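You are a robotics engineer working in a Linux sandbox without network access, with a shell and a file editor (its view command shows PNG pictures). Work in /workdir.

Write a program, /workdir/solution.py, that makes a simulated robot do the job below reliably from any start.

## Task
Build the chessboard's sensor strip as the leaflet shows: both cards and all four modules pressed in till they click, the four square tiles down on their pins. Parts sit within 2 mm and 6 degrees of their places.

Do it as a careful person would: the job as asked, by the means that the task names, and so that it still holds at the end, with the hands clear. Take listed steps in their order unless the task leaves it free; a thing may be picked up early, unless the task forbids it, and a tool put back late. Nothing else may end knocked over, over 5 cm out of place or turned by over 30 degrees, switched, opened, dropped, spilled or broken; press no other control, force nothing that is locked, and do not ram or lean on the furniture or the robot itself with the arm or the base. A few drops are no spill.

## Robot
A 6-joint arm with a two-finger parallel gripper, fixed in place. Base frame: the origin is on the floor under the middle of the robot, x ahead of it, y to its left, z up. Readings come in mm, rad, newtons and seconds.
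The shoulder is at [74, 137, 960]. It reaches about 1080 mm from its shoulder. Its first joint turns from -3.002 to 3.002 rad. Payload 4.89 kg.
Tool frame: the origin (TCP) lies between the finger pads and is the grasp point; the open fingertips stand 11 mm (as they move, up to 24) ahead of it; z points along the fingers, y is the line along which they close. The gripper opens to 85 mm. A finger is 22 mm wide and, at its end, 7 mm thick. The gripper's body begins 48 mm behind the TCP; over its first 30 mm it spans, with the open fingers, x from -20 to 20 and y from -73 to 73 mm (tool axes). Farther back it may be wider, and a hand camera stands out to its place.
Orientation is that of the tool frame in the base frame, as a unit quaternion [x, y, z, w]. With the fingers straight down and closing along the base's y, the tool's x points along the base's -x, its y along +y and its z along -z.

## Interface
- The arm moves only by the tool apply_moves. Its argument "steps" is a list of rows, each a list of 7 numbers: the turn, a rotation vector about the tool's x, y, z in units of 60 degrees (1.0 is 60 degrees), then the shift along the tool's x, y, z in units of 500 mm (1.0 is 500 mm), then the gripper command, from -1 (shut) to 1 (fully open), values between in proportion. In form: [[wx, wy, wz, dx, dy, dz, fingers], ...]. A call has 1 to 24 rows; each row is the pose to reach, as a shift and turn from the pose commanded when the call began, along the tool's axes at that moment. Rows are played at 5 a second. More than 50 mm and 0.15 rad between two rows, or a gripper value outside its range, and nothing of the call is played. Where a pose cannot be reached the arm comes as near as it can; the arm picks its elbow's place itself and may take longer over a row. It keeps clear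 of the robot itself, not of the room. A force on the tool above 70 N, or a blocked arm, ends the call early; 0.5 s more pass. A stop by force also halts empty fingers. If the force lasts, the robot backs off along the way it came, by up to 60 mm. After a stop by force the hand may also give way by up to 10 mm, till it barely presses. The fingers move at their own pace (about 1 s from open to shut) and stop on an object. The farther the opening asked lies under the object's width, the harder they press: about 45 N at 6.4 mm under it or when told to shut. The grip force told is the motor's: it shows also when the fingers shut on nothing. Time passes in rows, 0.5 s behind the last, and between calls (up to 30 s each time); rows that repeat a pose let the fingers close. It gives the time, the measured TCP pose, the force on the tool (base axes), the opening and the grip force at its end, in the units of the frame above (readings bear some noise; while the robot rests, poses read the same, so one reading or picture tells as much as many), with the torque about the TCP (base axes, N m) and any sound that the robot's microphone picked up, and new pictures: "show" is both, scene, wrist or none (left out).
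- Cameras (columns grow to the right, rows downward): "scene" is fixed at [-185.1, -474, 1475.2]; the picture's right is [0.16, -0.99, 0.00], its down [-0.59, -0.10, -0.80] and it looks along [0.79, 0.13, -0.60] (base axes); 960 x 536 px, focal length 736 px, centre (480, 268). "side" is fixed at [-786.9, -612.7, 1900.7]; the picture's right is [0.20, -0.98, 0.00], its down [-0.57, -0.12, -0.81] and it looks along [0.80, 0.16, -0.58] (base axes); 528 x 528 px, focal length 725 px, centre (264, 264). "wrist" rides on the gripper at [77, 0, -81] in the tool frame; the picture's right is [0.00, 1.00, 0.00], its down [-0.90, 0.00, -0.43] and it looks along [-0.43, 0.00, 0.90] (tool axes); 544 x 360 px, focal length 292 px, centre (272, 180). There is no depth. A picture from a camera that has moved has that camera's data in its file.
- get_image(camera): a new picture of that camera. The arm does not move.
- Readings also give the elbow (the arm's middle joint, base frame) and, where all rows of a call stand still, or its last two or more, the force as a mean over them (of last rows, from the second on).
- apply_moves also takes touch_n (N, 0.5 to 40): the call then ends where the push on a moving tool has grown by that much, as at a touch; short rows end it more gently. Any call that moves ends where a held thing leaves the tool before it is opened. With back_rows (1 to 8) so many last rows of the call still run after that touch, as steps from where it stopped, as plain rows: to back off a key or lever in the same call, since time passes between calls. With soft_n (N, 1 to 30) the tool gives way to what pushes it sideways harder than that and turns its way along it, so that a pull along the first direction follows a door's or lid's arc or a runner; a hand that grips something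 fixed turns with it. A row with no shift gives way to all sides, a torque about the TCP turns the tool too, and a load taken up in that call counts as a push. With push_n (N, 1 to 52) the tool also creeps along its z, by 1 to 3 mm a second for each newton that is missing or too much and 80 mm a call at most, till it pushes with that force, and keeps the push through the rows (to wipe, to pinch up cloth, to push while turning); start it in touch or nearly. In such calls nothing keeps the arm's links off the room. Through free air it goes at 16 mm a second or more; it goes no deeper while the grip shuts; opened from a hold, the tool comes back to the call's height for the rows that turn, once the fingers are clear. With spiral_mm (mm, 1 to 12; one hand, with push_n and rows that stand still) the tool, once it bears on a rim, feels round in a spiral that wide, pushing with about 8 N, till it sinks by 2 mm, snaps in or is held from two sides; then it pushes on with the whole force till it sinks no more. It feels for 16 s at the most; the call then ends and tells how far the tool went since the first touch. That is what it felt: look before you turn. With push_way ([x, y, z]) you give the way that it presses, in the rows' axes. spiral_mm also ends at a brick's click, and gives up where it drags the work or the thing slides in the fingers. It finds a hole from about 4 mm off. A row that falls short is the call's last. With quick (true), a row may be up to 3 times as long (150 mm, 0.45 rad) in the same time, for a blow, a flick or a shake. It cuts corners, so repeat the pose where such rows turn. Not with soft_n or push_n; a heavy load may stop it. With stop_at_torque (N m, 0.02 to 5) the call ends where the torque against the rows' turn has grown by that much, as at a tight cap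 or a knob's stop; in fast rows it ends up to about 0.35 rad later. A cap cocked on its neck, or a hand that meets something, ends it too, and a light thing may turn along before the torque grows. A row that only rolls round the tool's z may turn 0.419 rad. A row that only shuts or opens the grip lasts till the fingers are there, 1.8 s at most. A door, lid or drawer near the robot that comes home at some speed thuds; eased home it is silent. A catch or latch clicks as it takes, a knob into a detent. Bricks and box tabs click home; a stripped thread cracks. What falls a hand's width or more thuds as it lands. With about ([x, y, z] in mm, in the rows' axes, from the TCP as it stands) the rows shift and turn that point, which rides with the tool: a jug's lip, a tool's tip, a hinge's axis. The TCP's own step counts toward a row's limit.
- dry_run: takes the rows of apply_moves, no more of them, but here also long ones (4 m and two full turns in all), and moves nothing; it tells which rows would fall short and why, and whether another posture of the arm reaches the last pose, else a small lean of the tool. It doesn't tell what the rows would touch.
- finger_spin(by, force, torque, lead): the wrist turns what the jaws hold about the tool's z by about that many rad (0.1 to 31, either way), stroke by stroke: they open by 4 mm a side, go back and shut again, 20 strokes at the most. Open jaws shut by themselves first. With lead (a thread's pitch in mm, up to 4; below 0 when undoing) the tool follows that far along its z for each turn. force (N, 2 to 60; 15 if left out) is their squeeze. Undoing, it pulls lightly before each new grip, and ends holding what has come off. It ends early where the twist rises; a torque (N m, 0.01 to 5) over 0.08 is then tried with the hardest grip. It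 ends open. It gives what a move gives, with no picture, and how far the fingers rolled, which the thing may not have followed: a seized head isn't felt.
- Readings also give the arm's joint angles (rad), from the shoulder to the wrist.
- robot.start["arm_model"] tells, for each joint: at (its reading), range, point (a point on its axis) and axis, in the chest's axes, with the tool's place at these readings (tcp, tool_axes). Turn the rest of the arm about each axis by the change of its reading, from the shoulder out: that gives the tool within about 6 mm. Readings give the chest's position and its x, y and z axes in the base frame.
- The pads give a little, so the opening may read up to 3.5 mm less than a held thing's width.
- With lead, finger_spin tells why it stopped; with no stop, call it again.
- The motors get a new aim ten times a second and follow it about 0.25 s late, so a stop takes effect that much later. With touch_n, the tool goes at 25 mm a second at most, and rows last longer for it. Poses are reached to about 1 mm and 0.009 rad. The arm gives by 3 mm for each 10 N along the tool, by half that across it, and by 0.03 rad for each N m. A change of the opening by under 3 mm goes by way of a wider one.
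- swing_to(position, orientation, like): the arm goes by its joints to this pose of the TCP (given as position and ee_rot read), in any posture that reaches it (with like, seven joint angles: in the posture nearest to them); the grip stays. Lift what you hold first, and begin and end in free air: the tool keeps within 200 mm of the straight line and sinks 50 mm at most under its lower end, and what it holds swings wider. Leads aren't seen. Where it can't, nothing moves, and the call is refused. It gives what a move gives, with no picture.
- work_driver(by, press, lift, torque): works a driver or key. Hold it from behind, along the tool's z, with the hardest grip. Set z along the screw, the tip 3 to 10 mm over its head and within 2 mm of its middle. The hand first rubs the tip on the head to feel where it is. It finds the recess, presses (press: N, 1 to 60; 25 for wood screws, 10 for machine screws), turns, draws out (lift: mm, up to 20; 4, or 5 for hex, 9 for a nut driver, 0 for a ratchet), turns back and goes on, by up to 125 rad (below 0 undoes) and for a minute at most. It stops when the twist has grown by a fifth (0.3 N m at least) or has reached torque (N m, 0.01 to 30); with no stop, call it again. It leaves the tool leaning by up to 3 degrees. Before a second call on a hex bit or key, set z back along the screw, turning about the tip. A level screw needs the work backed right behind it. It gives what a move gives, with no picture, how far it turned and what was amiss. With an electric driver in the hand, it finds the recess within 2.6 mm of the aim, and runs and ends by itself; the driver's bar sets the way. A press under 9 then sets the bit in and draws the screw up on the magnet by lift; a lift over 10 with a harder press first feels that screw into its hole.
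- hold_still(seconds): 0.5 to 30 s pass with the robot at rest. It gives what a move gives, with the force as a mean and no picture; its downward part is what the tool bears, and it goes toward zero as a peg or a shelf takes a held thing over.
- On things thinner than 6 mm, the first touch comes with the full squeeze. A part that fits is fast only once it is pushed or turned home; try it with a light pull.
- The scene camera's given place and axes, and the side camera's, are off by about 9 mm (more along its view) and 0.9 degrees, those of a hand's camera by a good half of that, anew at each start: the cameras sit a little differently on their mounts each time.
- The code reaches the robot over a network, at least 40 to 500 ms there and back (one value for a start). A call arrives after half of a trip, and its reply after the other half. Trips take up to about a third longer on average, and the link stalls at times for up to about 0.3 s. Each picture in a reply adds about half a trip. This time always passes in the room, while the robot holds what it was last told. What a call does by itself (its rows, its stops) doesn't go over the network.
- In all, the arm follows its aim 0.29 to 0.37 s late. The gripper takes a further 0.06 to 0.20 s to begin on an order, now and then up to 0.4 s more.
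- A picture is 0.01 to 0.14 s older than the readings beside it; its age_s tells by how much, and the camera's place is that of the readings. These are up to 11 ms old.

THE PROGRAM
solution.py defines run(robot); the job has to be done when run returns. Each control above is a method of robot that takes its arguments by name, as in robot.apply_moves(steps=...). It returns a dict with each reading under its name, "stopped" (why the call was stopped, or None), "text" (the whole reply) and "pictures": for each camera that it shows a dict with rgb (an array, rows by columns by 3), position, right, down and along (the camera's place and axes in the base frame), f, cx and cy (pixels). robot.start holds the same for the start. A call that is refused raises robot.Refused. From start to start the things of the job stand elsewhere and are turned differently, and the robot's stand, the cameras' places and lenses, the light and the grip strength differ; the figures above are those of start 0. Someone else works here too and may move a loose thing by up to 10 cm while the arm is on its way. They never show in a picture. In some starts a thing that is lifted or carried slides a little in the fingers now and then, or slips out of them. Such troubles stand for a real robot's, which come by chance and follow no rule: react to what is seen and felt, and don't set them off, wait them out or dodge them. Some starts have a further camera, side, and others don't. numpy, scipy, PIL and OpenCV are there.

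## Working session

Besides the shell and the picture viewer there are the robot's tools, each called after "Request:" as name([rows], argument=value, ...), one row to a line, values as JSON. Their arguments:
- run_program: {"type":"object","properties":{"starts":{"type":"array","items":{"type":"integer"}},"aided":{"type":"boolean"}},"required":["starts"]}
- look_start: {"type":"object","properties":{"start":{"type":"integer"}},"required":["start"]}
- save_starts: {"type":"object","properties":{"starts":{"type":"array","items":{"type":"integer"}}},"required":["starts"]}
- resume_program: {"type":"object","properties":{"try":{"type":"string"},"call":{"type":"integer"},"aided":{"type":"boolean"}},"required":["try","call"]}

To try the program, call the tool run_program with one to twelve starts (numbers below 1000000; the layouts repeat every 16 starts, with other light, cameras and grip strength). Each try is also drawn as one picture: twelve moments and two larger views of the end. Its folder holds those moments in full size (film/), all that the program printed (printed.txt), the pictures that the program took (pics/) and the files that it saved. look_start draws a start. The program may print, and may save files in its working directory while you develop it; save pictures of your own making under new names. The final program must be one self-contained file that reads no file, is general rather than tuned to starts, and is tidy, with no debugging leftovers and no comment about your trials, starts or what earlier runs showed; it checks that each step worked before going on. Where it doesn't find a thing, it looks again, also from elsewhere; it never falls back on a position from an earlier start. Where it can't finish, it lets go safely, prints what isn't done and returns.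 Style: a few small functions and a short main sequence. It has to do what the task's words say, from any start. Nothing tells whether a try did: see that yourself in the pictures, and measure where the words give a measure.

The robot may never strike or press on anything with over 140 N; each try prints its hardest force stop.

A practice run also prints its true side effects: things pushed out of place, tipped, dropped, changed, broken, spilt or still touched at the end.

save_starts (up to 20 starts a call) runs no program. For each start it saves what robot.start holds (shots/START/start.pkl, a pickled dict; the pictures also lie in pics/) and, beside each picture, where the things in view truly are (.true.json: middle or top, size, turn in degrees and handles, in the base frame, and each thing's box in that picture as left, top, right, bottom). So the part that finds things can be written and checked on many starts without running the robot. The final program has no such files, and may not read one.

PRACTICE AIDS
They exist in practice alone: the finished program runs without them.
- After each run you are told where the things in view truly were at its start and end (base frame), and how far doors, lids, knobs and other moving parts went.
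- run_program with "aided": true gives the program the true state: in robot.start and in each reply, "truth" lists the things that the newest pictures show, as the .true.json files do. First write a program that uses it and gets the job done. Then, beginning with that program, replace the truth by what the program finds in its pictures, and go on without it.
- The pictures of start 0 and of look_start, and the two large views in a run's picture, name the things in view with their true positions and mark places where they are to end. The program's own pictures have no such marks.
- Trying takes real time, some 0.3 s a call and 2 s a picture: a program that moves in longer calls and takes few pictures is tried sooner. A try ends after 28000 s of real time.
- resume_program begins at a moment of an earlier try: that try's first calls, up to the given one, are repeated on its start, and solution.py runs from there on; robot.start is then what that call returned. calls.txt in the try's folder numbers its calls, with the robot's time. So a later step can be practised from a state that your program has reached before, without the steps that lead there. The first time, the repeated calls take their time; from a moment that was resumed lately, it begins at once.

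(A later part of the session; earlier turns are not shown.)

View /workdir/runs/002_start1/pics/000_scene.png

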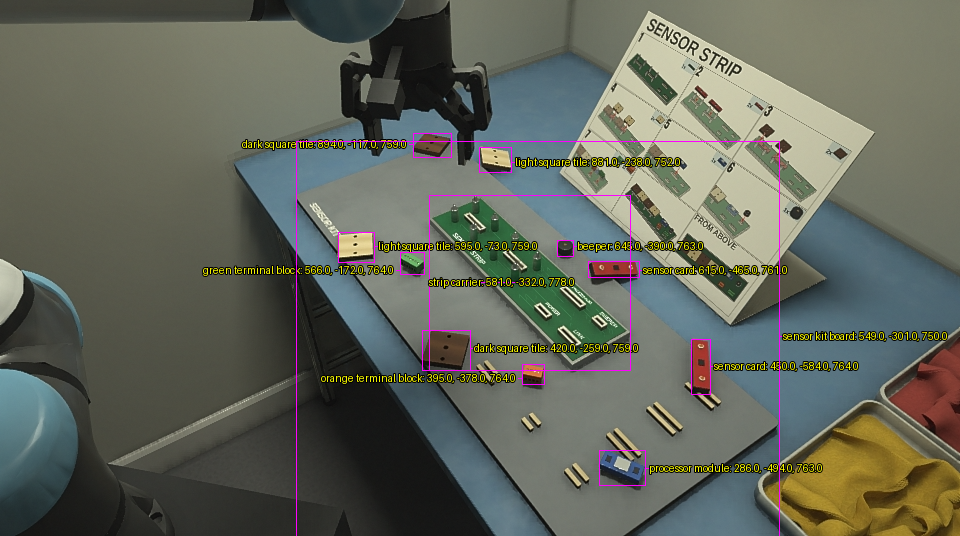

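View /workdir/shots/1/pics/000_wrist.png

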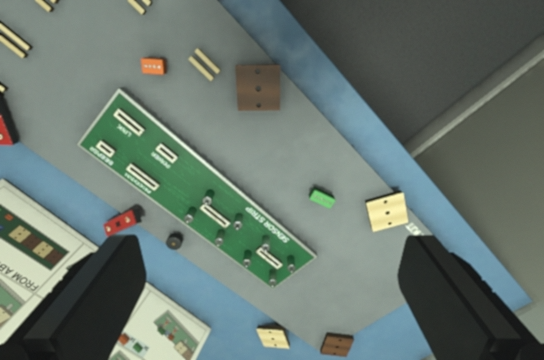

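```bash
mkdir -p /workdir/dev; cd /workdir; cat > dev/base.py <<'E'
import numpy as np, pickle, cv2
from scipy.spatial.transform import Rotation as Rot
CAM_T=np.array([77.,0,-81])
CAM_R=np.array([[0,1,0],[-0.902,0,-0.4317],[-0.4317,0,0.902]]).T  # cam axes in tool
class Arm:
    def __init__(s,robot):
        s.r=robot; s.last=robot.start; s.g=1.0; s.n=0; s.log=[]
    @property
    def p(s): return np.array(s.last['position'],float)
    @property
    def R(s): return Rot.from_quat(s.last['ee_rot']).as_matrix()
    def rows(s,p,R,step=45,astep=0.13,g=None):
        d=s.R.T@(np.asarray(p,float)-s.p); w=Rot.from_matrix(s.R.T@R).as_rotvec()
        n=max(1,int(np.ceil(max(np.linalg.norm(d)/step,np.linalg.norm(w)/astep))))
        return [list(w*k/n/(np.pi/3))+list(d*k/n/500)+[s.g] for k in range(1,n+1)]
    def go(s,p,R=None,g=None,show=None,step=45,hold=1,**kw):
        if R is None: R=s.R
        if g is not None: s.g=g
        while True:
            rows=s.rows(p,R,step)
            if len(rows)+hold<=24: break
            s.last=s.r.apply_moves(steps=rows[:20])
            if s.last['stopped']: print('STOP',s.last['text']); return s.last
        if show: kw['show']=show
        s.last=s.r.apply_moves(steps=rows+[rows[-1]]*hold,**kw)
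        if s.last['stopped']: print('STOP',s.last['stopped'])
        return s.last
    def keep(s,name,rep=None):
        rep=rep or s.last
        pickle.dump(rep,open(f'{name}.pkl','wb'))
def down(yaw_deg):
    "fingers down, tool x (camera side) pointing along yaw"
    a=np.radians(yaw_deg); x=np.array([np.cos(a),np.sin(a),0]); z=np.array([0,0,-1.])
    return np.array([x,np.cross(z,x),z]).T
def cam_pose(target,along,right,dist):
    along=np.asarray(along,float); along/=np.linalg.norm(along)
    right=np.asarray(right,float); right=right-along*(right@along); right/=np.linalg.norm(right)
    C=np.array([right,np.cross(along,right),along]).T
    R=Rot.from_matrix(C@CAM_R.T).as_matrix()
    return np.asarray(target)-along*dist-R@CAM_T,R
E
cat dev/base.py - > solution.py <<'E'
def run(robot):
    a=Arm(robot)
    u=np.array([-1,-1,0])/2**.5; v=np.array([1,-1,0])/2**.5; z=np.array([0,0,1.])
    foot=np.array([689,-554,740.])-96*v
    up=v*np.sin(np.radians(27))+z*np.cos(np.radians(27)); n=np.cross(u,up); 
    if n@v>0: n=-n
    a.go([450,-330,1050],down(135))
    p,R=cam_pose(foot+up*150,-n,u,330)
    print(p,R)
    r=a.go(p,R,show='both'); print(r['text']); a.keep('leaf_all')
    for j,h in enumerate((215,130,50)):
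        for i,w in enumerate((-140,0,140) if j%2==0 else (140,0,-140)):
            al=-n
            if j==2: al=-n-0.3*z
            p,R=cam_pose(foot+up*(h-15)+u*w,al,u,135)
            r=a.go(p,R,show='wrist'); print(np.round(p),r['position']); a.keep(f'leaf_{j}_{w}')
    a.go(a.p+n*100+z*50)
    c=np.array([546,-297,760.])
    for w in (140,70,0,-70,-140):
        p,R=cam_pose(c+u*w,-z,u,150)
        r=a.go(p,R,show='wrist'); print(np.round(p),r['position']); a.keep(f'top_{w}')
    for w in (-140,-70,0,70,140):
        p,R=cam_pose(c+u*w,-z+v*0.9,u,150)
        r=a.go(p+z*20,R,show='wrist'); print(np.round(p),r['position']); a.keep(f'obl_{w}')
E
```

```text
(no output)
```

Request:
run_program(starts=[2], aided=true)

```text
start 2: the program ran to its end; ended at 38 s after 23 calls; force stops 0; side effects: none; picture: runs/003_start2/film.png
truly, at the start (base frame, mm): dark square tile middle [520.0, -189.0, 759.0], turned -46.0 degrees; light square tile middle [546.0, -37.0, 759.0], turned -16.0 degrees; dark square tile middle [728.0, -146.0, 759.0], turned -154.0 degrees; light square tile middle [793.0, -32.0, 759.0], turned -153.0 degrees; sensor card middle [156.0, -372.0, 751.0], turned -159.0 degrees; sensor card middle [216.0, -317.0, 749.0], turned 42.0 degrees; processor module middle [313.0, -378.0, 763.0], turned -54.0 degrees; beeper middle [393.0, -255.0, 763.0], turned -89.0 degrees; orange terminal block middle [212.0, -458.0, 764.0], turned -66.0 degrees; green terminal block middle [345.0, -161.0, 748.0], turned 158.0 degrees; strip carrier middle [546.0, -297.0, 778.0], turned -135.0 degrees; sensor kit board middle [514.0, -265.0, 750.0], turned -135.0 degrees; sensor strip leaflet middle [689.0, -554.0, 873.0], turned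 -136.0 degrees
truly, at the end (base frame, mm): dark square tile middle [520.0, -189.0, 759.0], turned -46.0 degrees; light square tile middle [546.0, -37.0, 759.0], turned -16.0 degrees; dark square tile middle [728.0, -146.0, 759.0], turned -154.0 degrees; light square tile middle [793.0, -32.0, 759.0], turned -153.0 degrees; sensor card middle [156.0, -372.0, 751.0], turned -159.0 degrees; sensor card middle [216.0, -317.0, 749.0], turned 42.0 degrees; processor module middle [254.0, -442.0, 763.0], turned -7.0 degrees; beeper middle [393.0, -255.0, 763.0], turned -89.0 degrees; orange terminal block middle [212.0, -458.0, 764.0], turned -66.0 degrees; green terminal block middle [335.0, -180.0, 748.0], turned 170.0 degrees; sensor kit board middle [514.0, -265.0, 750.0], turned -135.0 degrees; strip carrier middle [544.0, -324.0, 778.0], turned -131.0 degrees; sensor strip leaflet middle [689.0, -554.0, 873.0], turned -136.0 degrees
.0, 2.271, 4.671, 1.41, -3.061]
elbow: [241.2, -265.0, 1241.0]
out of reach, approached as far as the arm can: row 5 (row 5: joint 6 at its end (1 is at the shoulder); short by 3.0 mm and 0.105 rad)
joints allow a turn about the tool's z of: [6.109, 0.0]
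chest position: [0.0, 0.0, 959.9]
chest axes: [[1.0, -0.0001, 0.0], [0.0001, 1.0, 0.0], [0.0, 0.0, 1.0]]
[ 755. -422.  901.] [655.5, -405.4, 918.2]
STOP stopped in row 3: the arm was blocked (forearm on something outside); the commanded pose is now the measured one
[ 656. -521.  901.] [656.9, -437.0, 929.7]
STOP stopped in row 4: the arm was blocked (forearm on something outside); the commanded pose is now the measured one
[ 557. -620.  901.] [620.2, -505.6, 923.0]
STOP stopped in row 2: the arm was blocked (forearm on something outside); the commanded pose is now the measured one
[ 530. -593.  825.] [616.0, -498.9, 931.9]
STOP stopped in row 3: the arm was blocked (forearm on something outside); the commanded pose is now the measured one
[ 629. -494.  825.] [617.8, -498.3, 923.4]
STOP stopped in row 2: the arm was blocked; the commanded pose is now the measured one
[ 728. -395.  825.] [620.7, -497.0, 923.5]
STOP stopped in row 2: the arm was blocked; the commanded pose is now the measured one
[ 700. -367.  763.] [621.0, -495.3, 922.8]
STOP stopped in row 2: the arm was blocked (forearm on something outside); the commanded pose is now the measured one
[ 601. -466.  763.] [620.0, -494.4, 936.5]
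STOP stopped in row 3: the arm was blocked (forearm on something outside); the commanded pose is now the measured one
[ 502. -565.  763.] [604.7, -504.3, 915.5]
[ 423. -372.  804.] [531.3, -433.4, 987.8]
[ 472. -322.  804.] [527.6, -423.4, 972.4]
[ 522. -273.  804.] [528.6, -410.1, 958.7]
[ 571. -223.  804.] [536.5, -382.1, 936.3]
[ 621. -174.  804.] [618.0, -174.7, 803.4]
STOP stopped in row 7: the arm was blocked (forearm on something outside); the commanded pose is now the measured one
[ 606. -159.  769.] [606.8, -156.9, 805.9]
STOP stopped in row 3: the arm was blocked; the commanded pose is now the measured one
[ 557. -209.  769.] [591.2, -172.4, 804.3]
STOP stopped in row 3: the arm was blocked (forearm on something outside); the commanded pose is now the measured one
[ 507. -258.  769.] [579.2, -184.8, 804.0]
STOP stopped in row 2: the arm was blocked (forearm on something outside); the commanded pose is now the measured one
[ 458. -308.  769.] [573.6, -189.6, 803.6]
[ 408. -357.  769.] [539.5, -223.4, 801.2]
```

View /workdir/runs/003_start2/film.png

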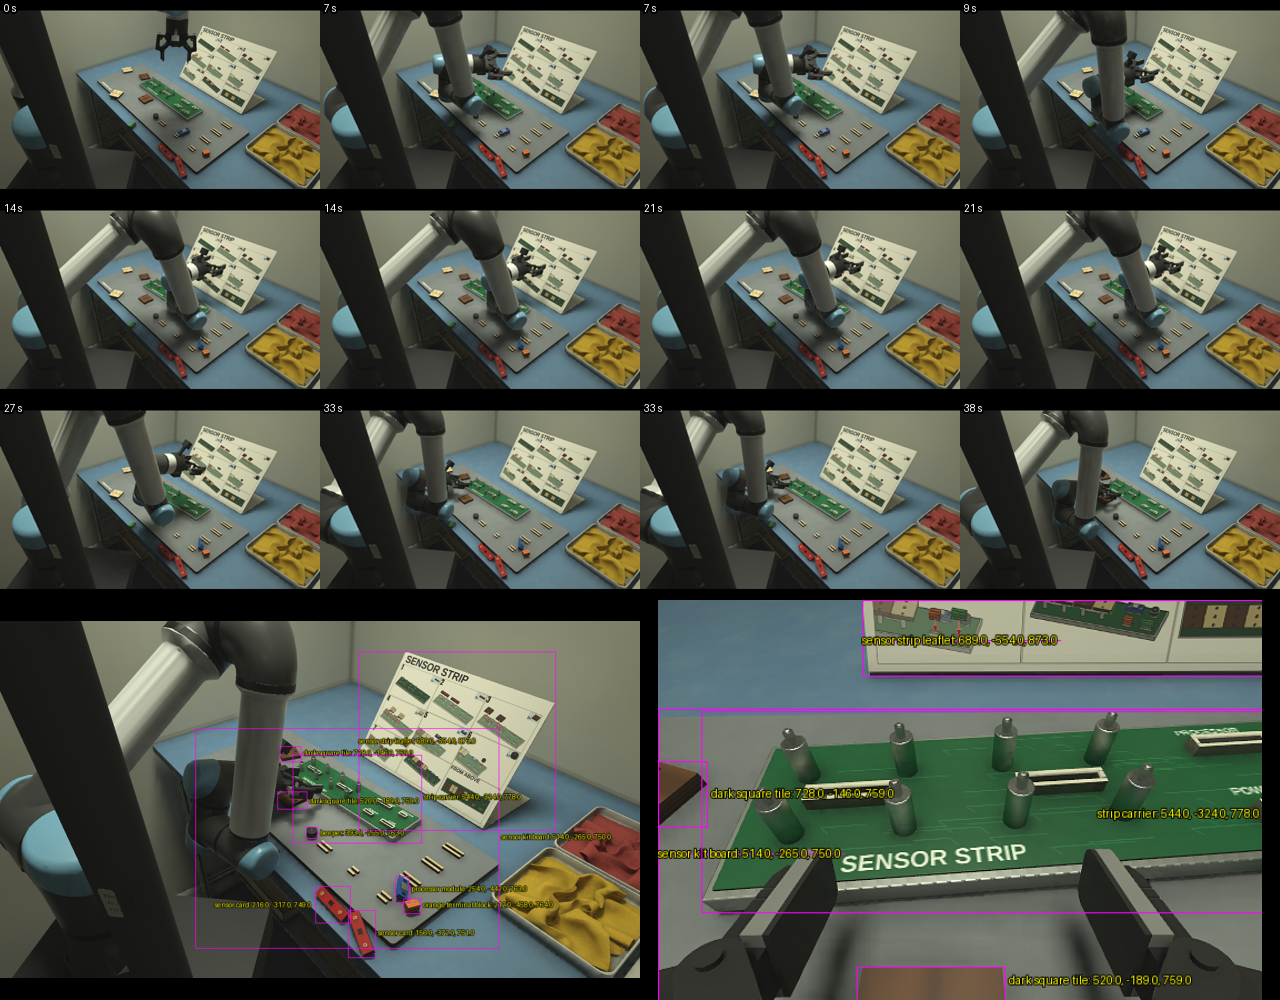

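```bash
cd /workdir/runs/003_start2; ls . pics film; head -30 printed.txt; cat calls.txt
```

```text
.:
calls.txt
film
film.png
leaf_0_-140.pkl
leaf_0_0.pkl
leaf_0_140.pkl
leaf_1_-140.pkl
leaf_1_0.pkl
leaf_1_140.pkl
leaf_2_-140.pkl
leaf_2_0.pkl
leaf_2_140.pkl
leaf_all.pkl
obl_-140.pkl
obl_-70.pkl
obl_0.pkl
obl_140.pkl
obl_70.pkl
pics
printed.txt
solution.py
top_-140.pkl
top_-70.pkl
top_0.pkl
top_140.pkl
top_70.pkl

film:
00_0s.png
01_7s.png
02_7s.png
03_9s.png
04_14s.png
05_14s.png
06_21s.png
07_21s.png
08_27s.png
09_33s.png
10_33s.png
11_38s.png

pics:
000_scene.json
000_scene.png
000_side.json
000_side.png
000_wrist.json
000_wrist.png
004_scene.json
004_scene.png
004_wrist.json
004_wrist.png
005_wrist.json
005_wrist.png
006_wrist.json
006_wrist.png
007_wrist.json
007_wrist.png
009_wrist.json
009_wrist.png
010_wrist.json
010_wrist.png
011_wrist.json
011_wrist.png
012_wrist.json
012_wrist.png
013_wrist.json
013_wrist.png
015_wrist.json
015_wrist.png
017_wrist.json
017_wrist.png
018_wrist.json
018_wrist.png
019_wrist.json
019_wrist.png
021_wrist.json
021_wrist.png
022_wrist.json
022_wrist.png
023_wrist.json
023_wrist.png
025_wrist.json
025_wrist.png
026_wrist.json
026_wrist.png
027_wrist.json
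027_wrist.png
028_wrist.json
028_wrist.png
[ 517.26340391 -382.26340391  944.47858987] [[ 1.75732305e-02 -7.07106781e-01  7.06888380e-01]
 [-1.75732305e-02 -7.07106781e-01 -7.06888380e-01]
 [ 9.99691134e-01  2.77555756e-16 -2.48523009e-02]]
clock: 9.0
position: [516.0, -380.8, 946.7]
ee_rot: [0.64, -0.314, 0.653, 0.256]
contact_force: [0.1, -0.2, 0.4]
torque: [0.0, -0.01, 0.01]
opening: 85.0
finger_force: 0.1
joint angles: [-0.991, 0.845, 0.0, 2.271, 4.671, 1.41, -3.061]
elbow: [241.2, -265.0, 1241.0]
out of reach, approached as far as the arm can: row 5 (row 5: joint 6 at its end (1 is at the shoulder); short by 3.0 mm and 0.105 rad)
joints allow a turn about the tool's z of: [6.109, 0.0]
chest position: [0.0, 0.0, 959.9]
chest axes: [[1.0, -0.0001, 0.0], [0.0001, 1.0, 0.0], [0.0, 0.0, 1.0]]
[ 755. -422.  901.] [655.5, -405.4, 918.2]
STOP stopped in row 3: the arm was blocked (forearm on something outside); the commanded pose is now the measured one
[ 656. -521.  901.] [656.9, -437.0, 929.7]
STOP stopped in row 4: the arm was blocked (forearm on something outside); the commanded pose is now the measured one
[ 557. -620.  901.] [620.2, -505.6, 923.0]
STOP stopped in row 2: the arm was blocked (forearm on something outside); the commanded pose is now the measured one
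[ 530. -593.  825.] [616.0, -498.9, 931.9]
STOP stopped in row 3: the arm was blocked (forearm on something outside); the commanded pose is now the measured one
[ 629. -494.  825.] [617.8, -498.3, 923.4]
STOP stopped in row 2: the arm was blocked; the commanded pose is now the measured one
[ 728. -395.  825.] [620.7, -497.0, 923.5]
STOP stopped in row 2: the arm was blocked; the commanded pose is now the measured one
[ 700. -367.  763.] [621.0, -495.3, 922.8]
STOP stopped in row 2: the arm was blocked (forearm on something outside); the commanded pose is now the measured one
1 2.4 s apply_moves
2 7.2 s apply_moves
3 9.0 s apply_moves
4 10.7 s apply_moves
5 12.7 s apply_moves
6 14.1 s apply_moves
7 15.8 s apply_moves
8 16.9 s apply_moves
9 17.9 s apply_moves
10 18.8 s apply_moves
11 20.7 s apply_moves
12 21.8 s apply_moves
13 23.4 s apply_moves
14 24.6 s apply_moves
15 25.6 s apply_moves
16 26.6 s apply_moves
17 27.9 s apply_moves
18 30.1 s apply_moves
19 33.1 s apply_moves
20 34.2 s apply_moves
21 35.3 s apply_moves
22 36.3 s apply_moves
23 37.5 s apply_moves
```

```bash
cd /workdir; cat dev/base.py - > solution.py <<'E'
def run(robot):
    a=Arm(robot)
    u=np.array([-1,-1,0])/2**.5; v=np.array([1,-1,0])/2**.5; z=np.array([0,0,1.])
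    foot=np.array([689,-554,740.])-96*v
    up=v*np.sin(np.radians(27))+z*np.cos(np.radians(27)); n=np.cross(u,up); 
    if n@v>0: n=-n
    a.go([450,-330,1050],down(135))
    p,R=cam_pose(foot+up*150,-n,-u,330)
    print(p,R)
    r=a.go(p,R,show='both'); print(r['text']); a.keep('leaf_all')
    for j,h in enumerate((215,130,50)):
        for i,w in enumerate((-140,0,140) if j%2==0 else (140,0,-140)):
            al=-n
            if j==2: al=-n-0.3*z
            p,R=cam_pose(foot+up*(h+15)+u*w,al,-u,125)
            r=a.go(p,R,show='wrist'); print(np.round(p),r['position']); a.keep(f'leaf_{j}_{w}')
            if r['stopped']: return
    a.go(a.p+n*100+z*50)
    c=np.array([546,-297,760.])
    for w in (140,70,0,-70,-140):
        p,R=cam_pose(c+u*w,-z,-u,170)
        r=a.go(p,R,show='wrist'); print(np.round(p),r['position']); a.keep(f'top_{w}')
        if r['stopped']: return
    for w in (-140,-70,0,70,140):
        p,R=cam_pose(c+u*w+z*20,-z+v*1.2,-u,150)
        r=a.go(p+z*25,R,show='wrist'); print(np.round(p),r['position']); a.keep(f'obl_{w}')
        if r['stopped']: return
E
```

```text
(no output)
```

Request:
run_program(starts=[2], aided=true)

```text
start 2: the program ran to its end; ended at 39 s after 22 calls; force stops 0; side effects: none; picture: runs/004_start2/film.png
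truly, at the start (base frame, mm): dark square tile middle [520.0, -189.0, 759.0], turned -46.0 degrees; light square tile middle [546.0, -37.0, 759.0], turned -16.0 degrees; dark square tile middle [728.0, -146.0, 759.0], turned -154.0 degrees; light square tile middle [793.0, -32.0, 759.0], turned -153.0 degrees; sensor card middle [156.0, -372.0, 751.0], turned -159.0 degrees; sensor card middle [216.0, -317.0, 749.0], turned 42.0 degrees; processor module middle [313.0, -378.0, 763.0], turned -54.0 degrees; beeper middle [393.0, -255.0, 763.0], turned -89.0 degrees; orange terminal block middle [212.0, -458.0, 764.0], turned -66.0 degrees; green terminal block middle [345.0, -161.0, 748.0], turned 158.0 degrees; strip carrier middle [546.0, -297.0, 778.0], turned -135.0 degrees; sensor kit board middle [514.0, -265.0, 750.0], turned -135.0 degrees; sensor strip leaflet middle [689.0, -554.0, 873.0], turned -136.0 degrees
truly, at the end (base frame, mm): dark square tile middle [520.0, -189.0, 759.0], turned -46.0 degrees; light square tile middle [546.0, -37.0, 759.0], turned -16.0 degrees; dark square tile middle [728.0, -146.0, 759.0], turned -154.0 degrees; light square tile middle [793.0, -32.0, 759.0], turned -153.0 degrees; sensor card middle [156.0, -372.0, 751.0], turned -159.0 degrees; sensor card middle [216.0, -317.0, 749.0], turned 42.0 degrees; processor module middle [313.0, -378.0, 763.0], turned -54.0 degrees; beeper middle [393.0, -255.0, 763.0], turned -89.0 degrees; orange terminal block middle [212.0, -458.0, 764.0], turned -66.0 degrees; green terminal block middle [345.0, -161.0, 748.0], turned 158.0 degrees; strip carrier middle [546.0, -297.0, 778.0], turned -135.0 degrees; sensor kit board middle [514.0, -265.0, 750.0], turned -135.0 degrees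; sensor strip leaflet middle [690.0, -563.0, 873.0], turned -135.0 degrees; yellow duster middle [252.0, -748.0, 756.0]; wash dish middle [256.0, -750.0, 753.0], turned -135.0 degrees
[ 539.4053159  -404.4053159  1005.93458241] [[-5.61555427e-01  7.07106781e-01  4.29715607e-01]
 [ 5.61555427e-01  7.07106781e-01 -4.29715607e-01]
 [-6.07709639e-01 -8.32667268e-17 -7.94159301e-01]]
clock: 4.6
position: [539.8, -405.6, 1007.8]
ee_rot: [0.364, 0.874, -0.121, 0.298]
contact_force: [-0.7, 0.1, 0.4]
torque: [-0.01, -0.01, 0.0]
opening: 85.0
finger_force: 0.0
joint angles: [-0.96, 0.171, 0.0, 2.058, 2.875, 1.461, -0.134]
elbow: [106.3, -53.1, 1381.5]
joints allow a turn about the tool's z of: [3.142, -2.793]
chest position: [0.0, 0.0, 959.9]
chest axes: [[1.0, 0.0, 0.0], [0.0, 1.0, 0.0], [0.0, 0.0, 1.0]]
[ 793. -460.  984.] [793.5, -458.0, 980.6]
[ 694. -559.  984.] [694.1, -559.2, 983.2]
[ 595. -658.  984.] [595.2, -660.6, 985.5]
[ 568. -631.  908.] [567.8, -630.0, 908.8]
[ 667. -532.  908.] [669.5, -529.9, 909.3]
[ 766. -433.  908.] [763.5, -432.0, 907.7]
[ 747. -414.  836.] [746.5, -411.7, 835.8]
[ 648. -513.  836.] [647.0, -514.1, 837.3]
[ 549. -612.  836.] [549.8, -613.2, 835.7]
[ 471. -420.  824.] [470.6, -417.5, 824.3]
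[ 521. -371.  824.] [521.6, -371.5, 823.5]
[ 570. -321.  824.] [570.7, -321.2, 824.6]
[ 620. -272.  824.] [618.3, -273.2, 824.1]
[ 669. -222.  824.] [670.2, -221.8, 823.2]
[ 637. -190.  834.] [635.3, -190.5, 859.4]
[ 587. -239.  834.] [587.0, -238.9, 859.0]
[ 538. -289.  834.] [537.5, -290.1, 859.3]
[ 488. -338.  834.] [488.8, -338.7, 859.5]
[ 439. -388.  834.] [437.6, -386.3, 860.6]
```

```bash
cd /workdir; cat > dev/show.py <<'E'
import pickle,cv2,numpy as np,sys
def load(f,cam='wrist'): return pickle.load(open(f,'rb'))['pictures'][cam]
def sheet(ims,cols,out,scale=1):
    ims=[cv2.resize(i,None,fx=scale,fy=scale,interpolation=cv2.INTER_CUBIC) for i in ims]
    h=max(i.shape[0] for i in ims); w=max(i.shape[1] for i in ims)
    ims=[cv2.copyMakeBorder(i,0,h-i.shape[0],0,w-i.shape[1],0) for i in ims]
    while len(ims)%cols: ims.append(np.zeros_like(ims[0]))
    cv2.imwrite(out,np.vstack([np.hstack(ims[i:i+cols]) for i in range(0,len(ims),cols)])[:,:,::-1])
E
python3 - <<'E'
import sys; sys.path.insert(0,'dev')
from show import *
d='runs/004_start2/'
sheet([load(d+f'leaf_{j}_{w}.pkl')['rgb'][::-1,::-1] for j in range(3) for w in (-140,0,140)],3,'pics/a.png',1.2)
sheet([load(d+'leaf_all.pkl')['rgb'][::-1,::-1]],1,'pics/b.png',3)
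sheet([load(d+f'{j}_{w}.pkl')['rgb'][::-1,::-1] for j in ('top','obl') for w in (-140,-70,0,70,140)],3,'pics/c.png',1.2)
E
```

```text
(no output)
```

View /workdir/pics/a.png

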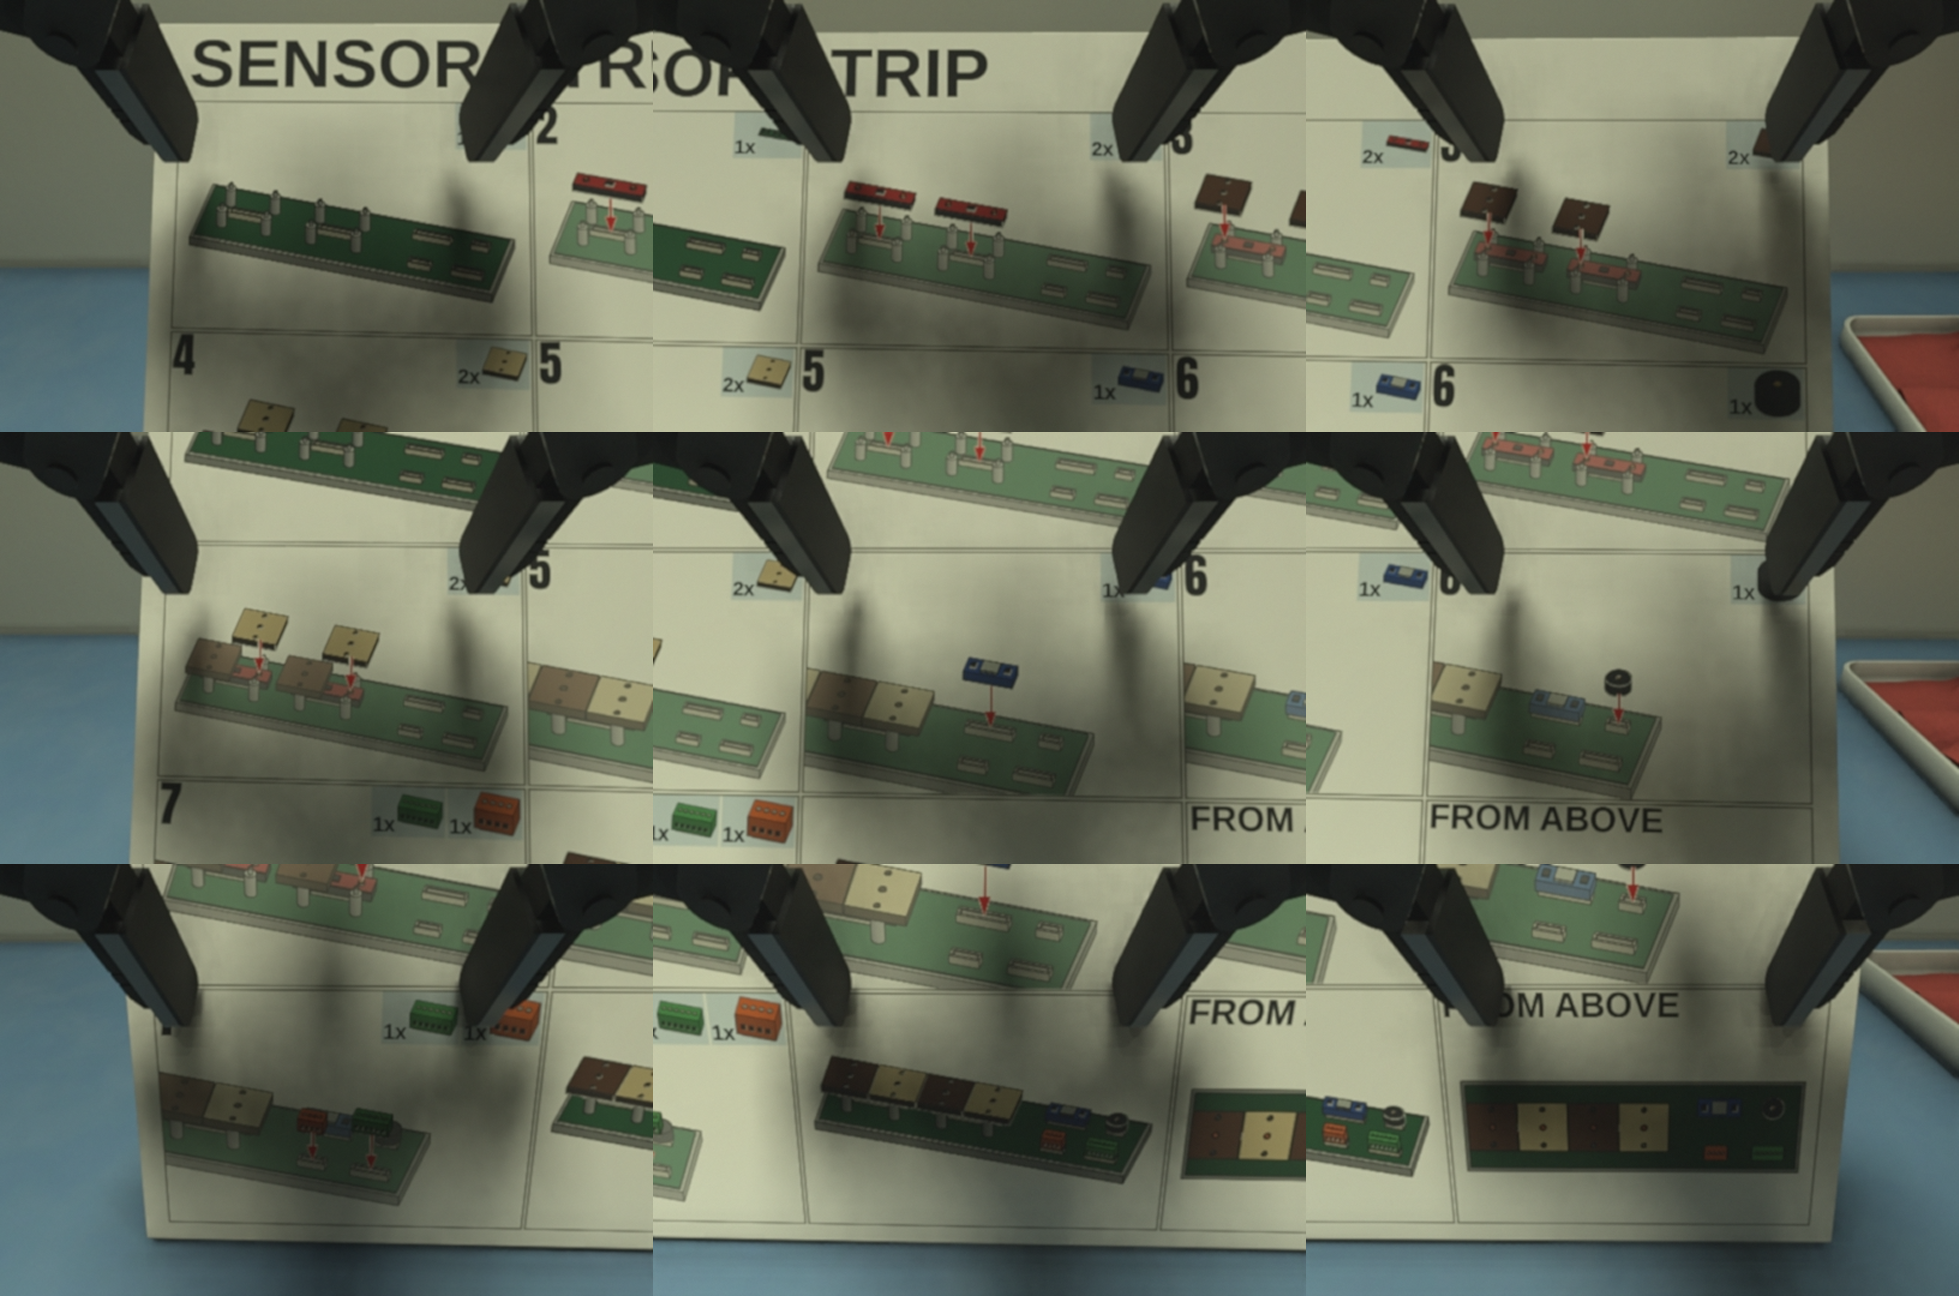

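View /workdir/pics/c.png

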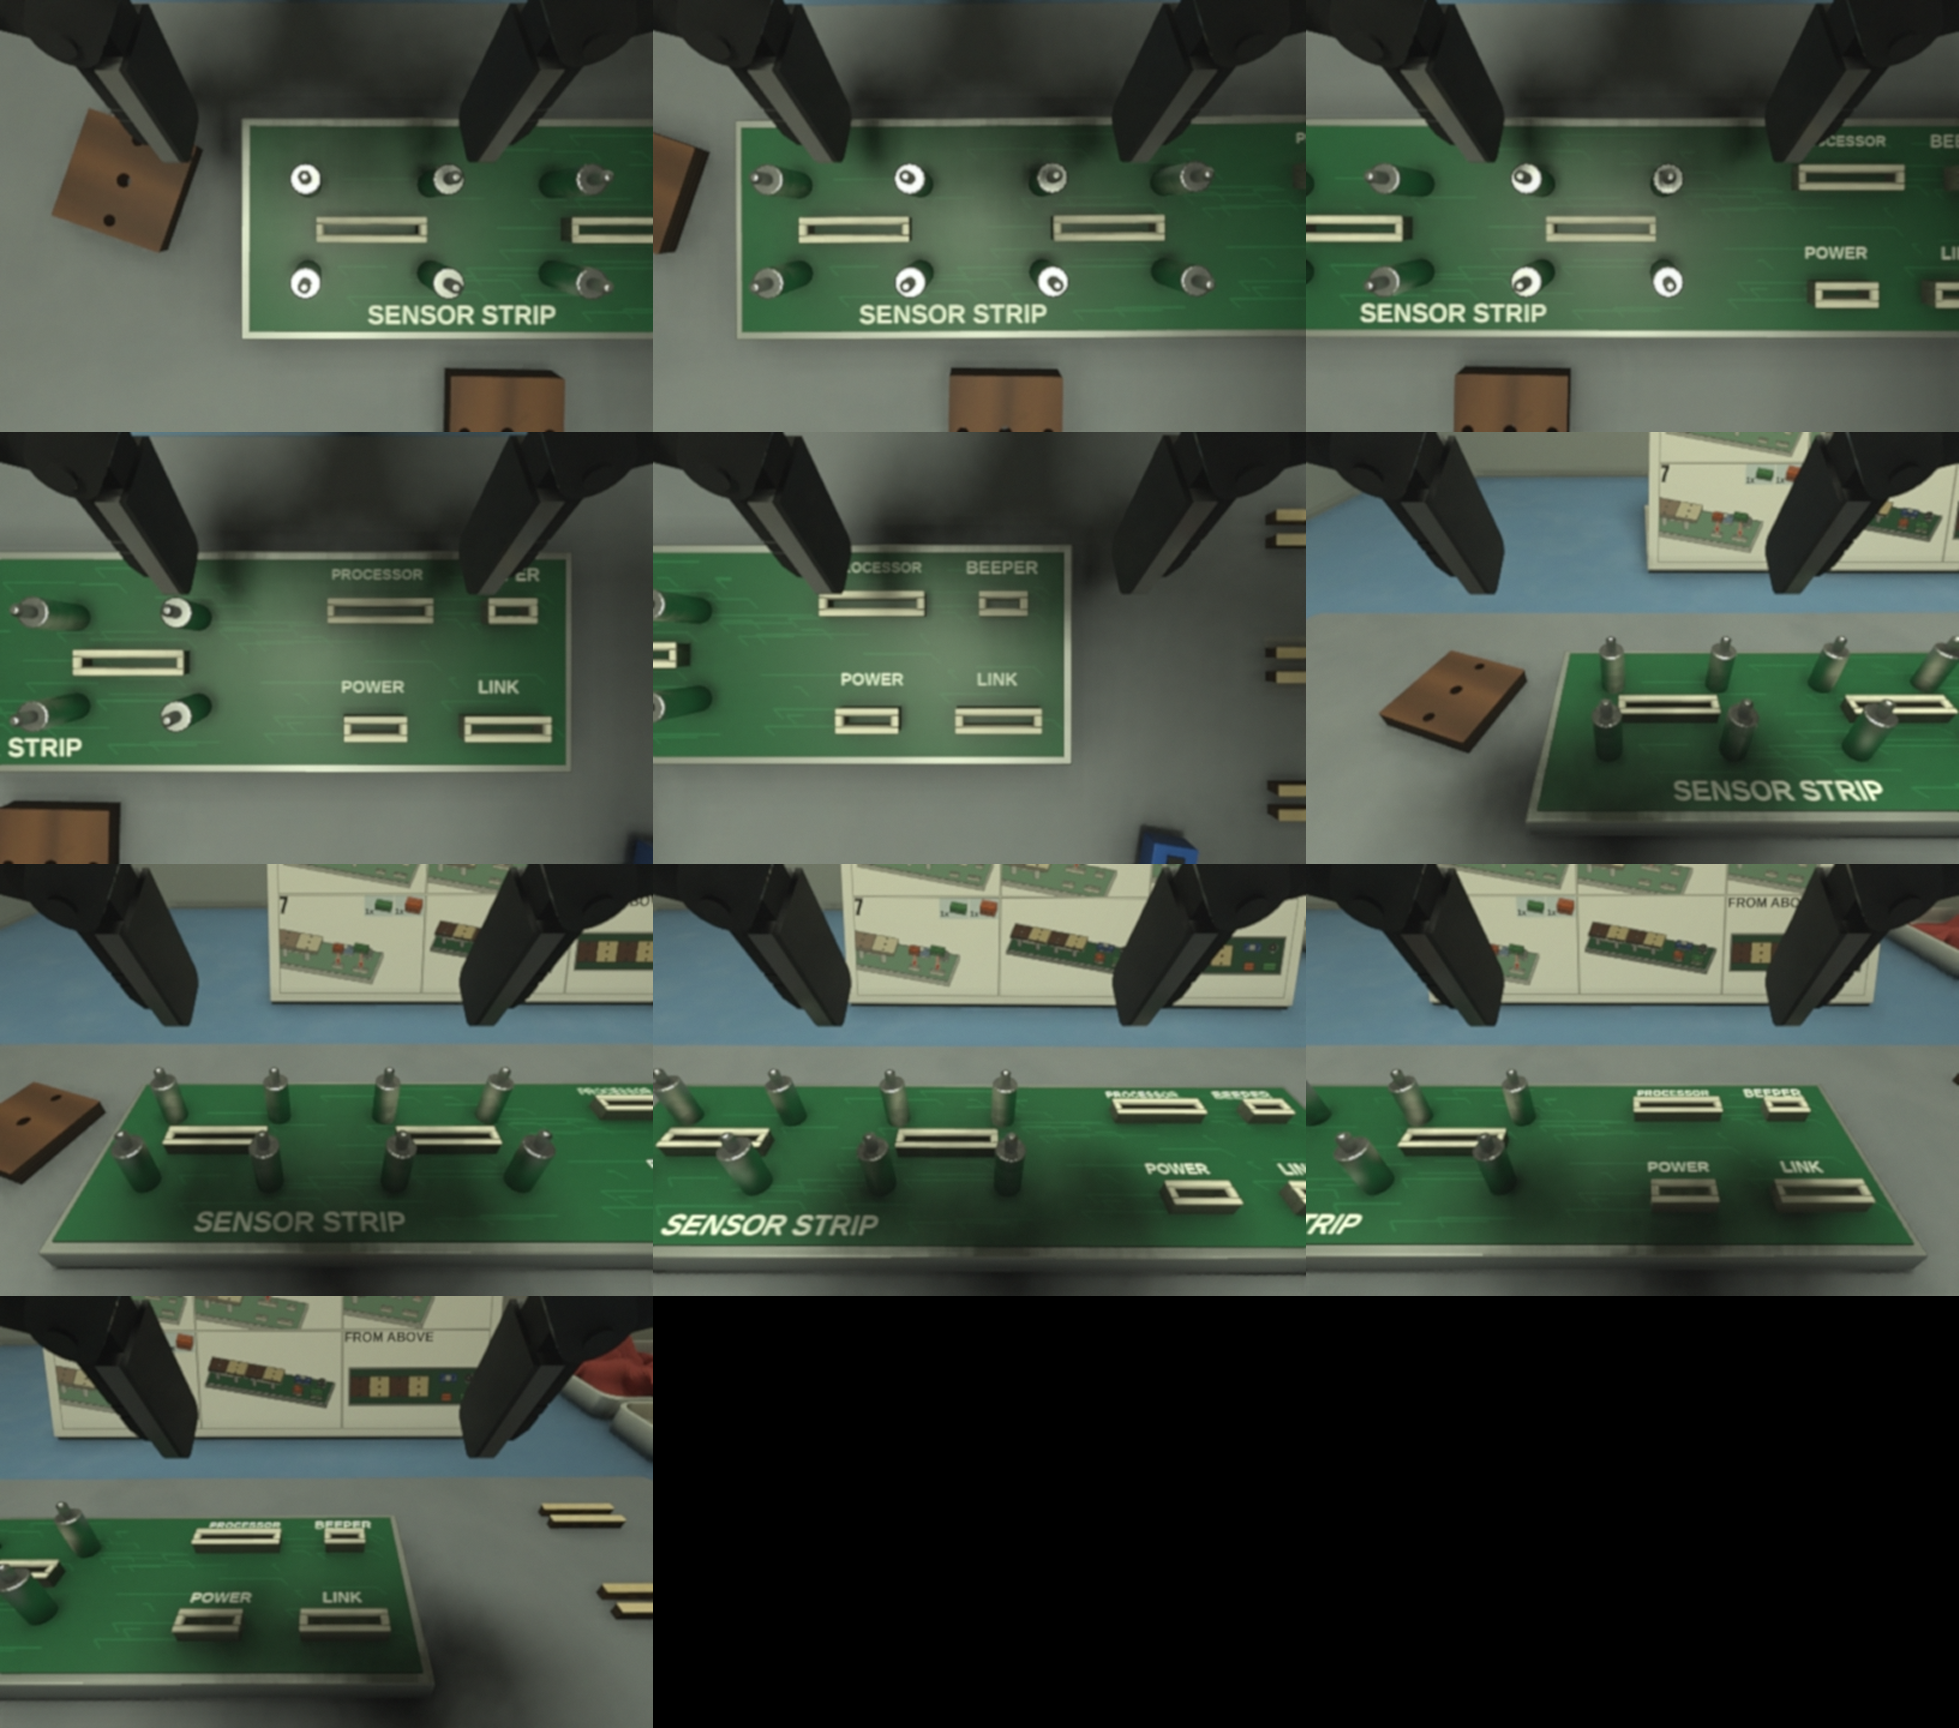

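```bash
cd /workdir; cat dev/base.py - > solution.py <<'E'
def run(robot):
    a=Arm(robot)
    T=[t for t in robot.start['truth']]
    print(T if not isinstance(T,dict) else T.keys())
    z=np.array([0,0,1.])
    want={'processor module':(313,-378,763,-54),'beeper':(393,-255,763,-89),'orange':(212,-458,764,-66),'green':(345,-161,748,158),'card':(216,-317,749,42),'tile':(520,-189,759,-46)}
    a.go([400,-300,1000],down(135))
    for name,(x,y,zz,yaw) in want.items():
        c=np.array([x,y,zz],float)
        ys=sorted([(yaw+90*k+40)%360-40 for k in range(4)])
        for k,yw in enumerate(ys):
            yw=float(np.clip(yw,-20,280))
            cur=np.degrees(np.arctan2(a.R[1,0],a.R[0,0])); cur=(cur+45)%360-45
            while abs(cur-yw)>100:
                cur+=np.sign(yw-cur)*90; a.go(c+z*130,down(cur))
            R=down(yw)@Rot.from_rotvec([0,np.radians(-25),0]).as_matrix()
            al=R@CAM_R[:,2]
            d=R@np.array([-77,0,81+60.]); 
            p=c-R@np.array([25,0,52.])
            a.go(p+z*60,R); r=a.go(p,R,show='wrist'); a.keep(f'{name}_{k}'); print(name,yw,np.round(al,2),r['position'])
            if r['stopped']: return
            a.go(c+z*130,down(yw))
E
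```

```text
(no output)
```

Request:
run_program(starts=[2], aided=true)

```text
start 2: the program ran to its end; ended at 193 s after 84 calls; force stops 0; side effects: none; picture: runs/005_start2/film.png
truly, at the start (base frame, mm): dark square tile middle [520.0, -189.0, 759.0], turned -46.0 degrees; light square tile middle [546.0, -37.0, 759.0], turned -16.0 degrees; dark square tile middle [728.0, -146.0, 759.0], turned -154.0 degrees; light square tile middle [793.0, -32.0, 759.0], turned -153.0 degrees; sensor card middle [156.0, -372.0, 751.0], turned -159.0 degrees; sensor card middle [216.0, -317.0, 749.0], turned 42.0 degrees; processor module middle [313.0, -378.0, 763.0], turned -54.0 degrees; beeper middle [393.0, -255.0, 763.0], turned -89.0 degrees; orange terminal block middle [212.0, -458.0, 764.0], turned -66.0 degrees; green terminal block middle [345.0, -161.0, 748.0], turned 158.0 degrees; strip carrier middle [546.0, -297.0, 778.0], turned -135.0 degrees; sensor kit board middle [514.0, -265.0, 750.0], turned -135.0 degrees; sensor strip leaflet middle [689.0, -554.0, 873.0], turned -136.0 degrees
truly, at the end (base frame, mm): dark square tile middle [520.0, -189.0, 759.0], turned -46.0 degrees; light square tile middle [546.0, -37.0, 759.0], turned -16.0 degrees; dark square tile middle [728.0, -146.0, 759.0], turned -154.0 degrees; light square tile middle [793.0, -32.0, 759.0], turned -153.0 degrees; sensor card middle [156.0, -372.0, 751.0], turned -159.0 degrees; sensor card middle [216.0, -317.0, 749.0], turned 42.0 degrees; processor module middle [313.0, -378.0, 763.0], turned -54.0 degrees; beeper middle [393.0, -255.0, 763.0], turned -89.0 degrees; orange terminal block middle [194.0, -402.0, 764.0], turned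 -66.0 degrees; green terminal block middle [345.0, -161.0, 748.0], turned 158.0 degrees; sensor kit board middle [514.0, -265.0, 750.0], turned -135.0 degrees; strip carrier middle [546.0, -297.0, 778.0], turned -135.0 degrees; sensor strip leaflet middle [689.0, -554.0, 873.0], turned -136.0 degrees
0, -317.0, 749.0], 'size': [80.0, 20.0, 20.0], 'yaw': 42.0, 'tilt': 34, 'foot_top_z': [735.0, 762.0]}, {'name': 'processor module', 'centre': [313.0, -378.0, 763.0], 'size': [46.0, 20.0, 19.0], 'yaw': -54.0, 'tilt': 0, 'foot_top_z': [754.0, 773.0]}, {'name': 'beeper', 'centre': [393.0, -255.0, 763.0], 'size': [24.0, 24.0, 18.0], 'yaw': -89.0, 'tilt': 0, 'foot_top_z': [754.0, 772.0]}, {'name': 'orange terminal block', 'centre': [212.0, -458.0, 764.0], 'size': [24.0, 16.0, 21.0], 'yaw': -66.0, 'tilt': 0, 'foot_top_z': [754.0, 775.0]}, {'name': 'green terminal block', 'centre': [345.0, -161.0, 748.0], 'size': [34.0, 16.0, 21.0], 'yaw': 158.0, 'tilt': 90, 'foot_top_z': [740.0, 756.0]}, {'name': 'strip carrier', 'centre': [546.0, -297.0, 778.0], 'size': [360.0, 100.0, 48.0], 'yaw': -135.0, 'tilt': 0, 'foot_top_z': [754.0, 802.0]}, {'name': 'sensor kit board', 'centre': [514.0, -265.0, 750.0], 'size': [760.0, 310.0, 21.0], 'yaw': -135.0, 'tilt': 0, 'foot_top_z': [740.0, 761.0]}, {'name': 'sensor strip leaflet', 'centre': [689.0, -554.0, 873.0], 'size': [420.0, 193.0, 265.0], 'yaw': -136.0, 'tilt': 0, 'foot_top_z': [740.0, 1005.0]}]
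processor module 36.0 [-0.62 -0.45 -0.64] [312.1, -377.3, 821.2]
processor module 126.0 [ 0.45 -0.62 -0.64] [312.5, -377.8, 821.0]
processor module 216.0 [ 0.62  0.45 -0.64] [313.0, -375.5, 820.2]
processor module 280.0 [-0.13  0.76 -0.64] [313.2, -379.1, 821.8]
beeper 1.0 [-0.77 -0.01 -0.64] [392.8, -254.6, 821.5]
beeper 91.0 [ 0.01 -0.77 -0.64] [392.2, -255.4, 819.6]
beeper 181.0 [ 0.77  0.01 -0.64] [393.4, -254.5, 820.2]
beeper 271.0 [-0.01  0.77 -0.64] [392.5, -254.0, 819.7]
orange 24.0 [-0.71 -0.31 -0.64] [211.2, -458.7, 821.6]
orange 114.0 [ 0.31 -0.71 -0.64] [211.6, -458.2, 820.0]
orange 204.0 [ 0.71  0.31 -0.64] [211.5, -458.2, 821.8]
orange 280.0 [-0.13  0.76 -0.64] [214.9, -458.0, 878.8]
green -20.0 [-0.73  0.26 -0.64] [343.9, -160.7, 805.5]
green 68.0 [-0.29 -0.72 -0.64] [344.5, -160.6, 805.2]
green 158.0 [ 0.72 -0.29 -0.64] [344.5, -161.7, 867.6]
green 248.0 [ 0.29  0.72 -0.64] [345.3, -161.9, 806.5]
card 42.0 [-0.57 -0.52 -0.64] [215.5, -318.3, 805.9]
card 132.0 [ 0.52 -0.57 -0.64] [216.1, -317.5, 850.9]
card 222.0 [ 0.57  0.52 -0.64] [216.3, -315.6, 807.0]
card 280.0 [-0.13  0.76 -0.64] [218.0, -316.1, 864.5]
tile 44.0 [-0.56 -0.54 -0.64] [517.4, -189.3, 818.3]
tile 134.0 [ 0.54 -0.56 -0.64] [521.0, -190.3, 816.7]
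tile 224.0 [ 0.56  0.54 -0.64] [519.6, -188.6, 816.7]
tile 280.0 [-0.13  0.76 -0.64] [519.1, -187.1, 817.6]
```

```bash
cd /workdir; python3 - <<'E'
import sys; sys.path.insert(0,'dev')
from show import *
d='runs/005_start2/'
sheet([load(d+f'{n}_{k}.pkl')['rgb'][::-1,::-1][90:290,152:392] for n in ('processor module','beeper','orange','green','card','tile') for k in range(4)],4,'pics/a.png',1.8)
E
grep -n -i -B1 -A1 'STOP' runs/005_start2/printed.txt | head; cat runs/005_start2/calls.txt | head -30
```

```text
1 2.4 s apply_moves
2 6.2 s apply_moves
3 7.6 s apply_moves
4 9.4 s apply_moves
5 13.0 s apply_moves
6 14.4 s apply_moves
7 16.2 s apply_moves
8 19.8 s apply_moves
9 21.1 s apply_moves
10 23.0 s apply_moves
11 25.9 s apply_moves
12 27.3 s apply_moves
13 29.1 s apply_moves
14 32.7 s apply_moves
15 36.3 s apply_moves
16 40.0 s apply_moves
17 41.4 s apply_moves
18 43.2 s apply_moves
19 46.8 s apply_moves
20 48.2 s apply_moves
21 50.0 s apply_moves
22 53.6 s apply_moves
23 55.0 s apply_moves
24 56.8 s apply_moves
25 60.3 s apply_moves
26 61.7 s apply_moves
27 63.5 s apply_moves
28 67.1 s apply_moves
29 70.7 s apply_moves
30 73.7 s apply_moves
```

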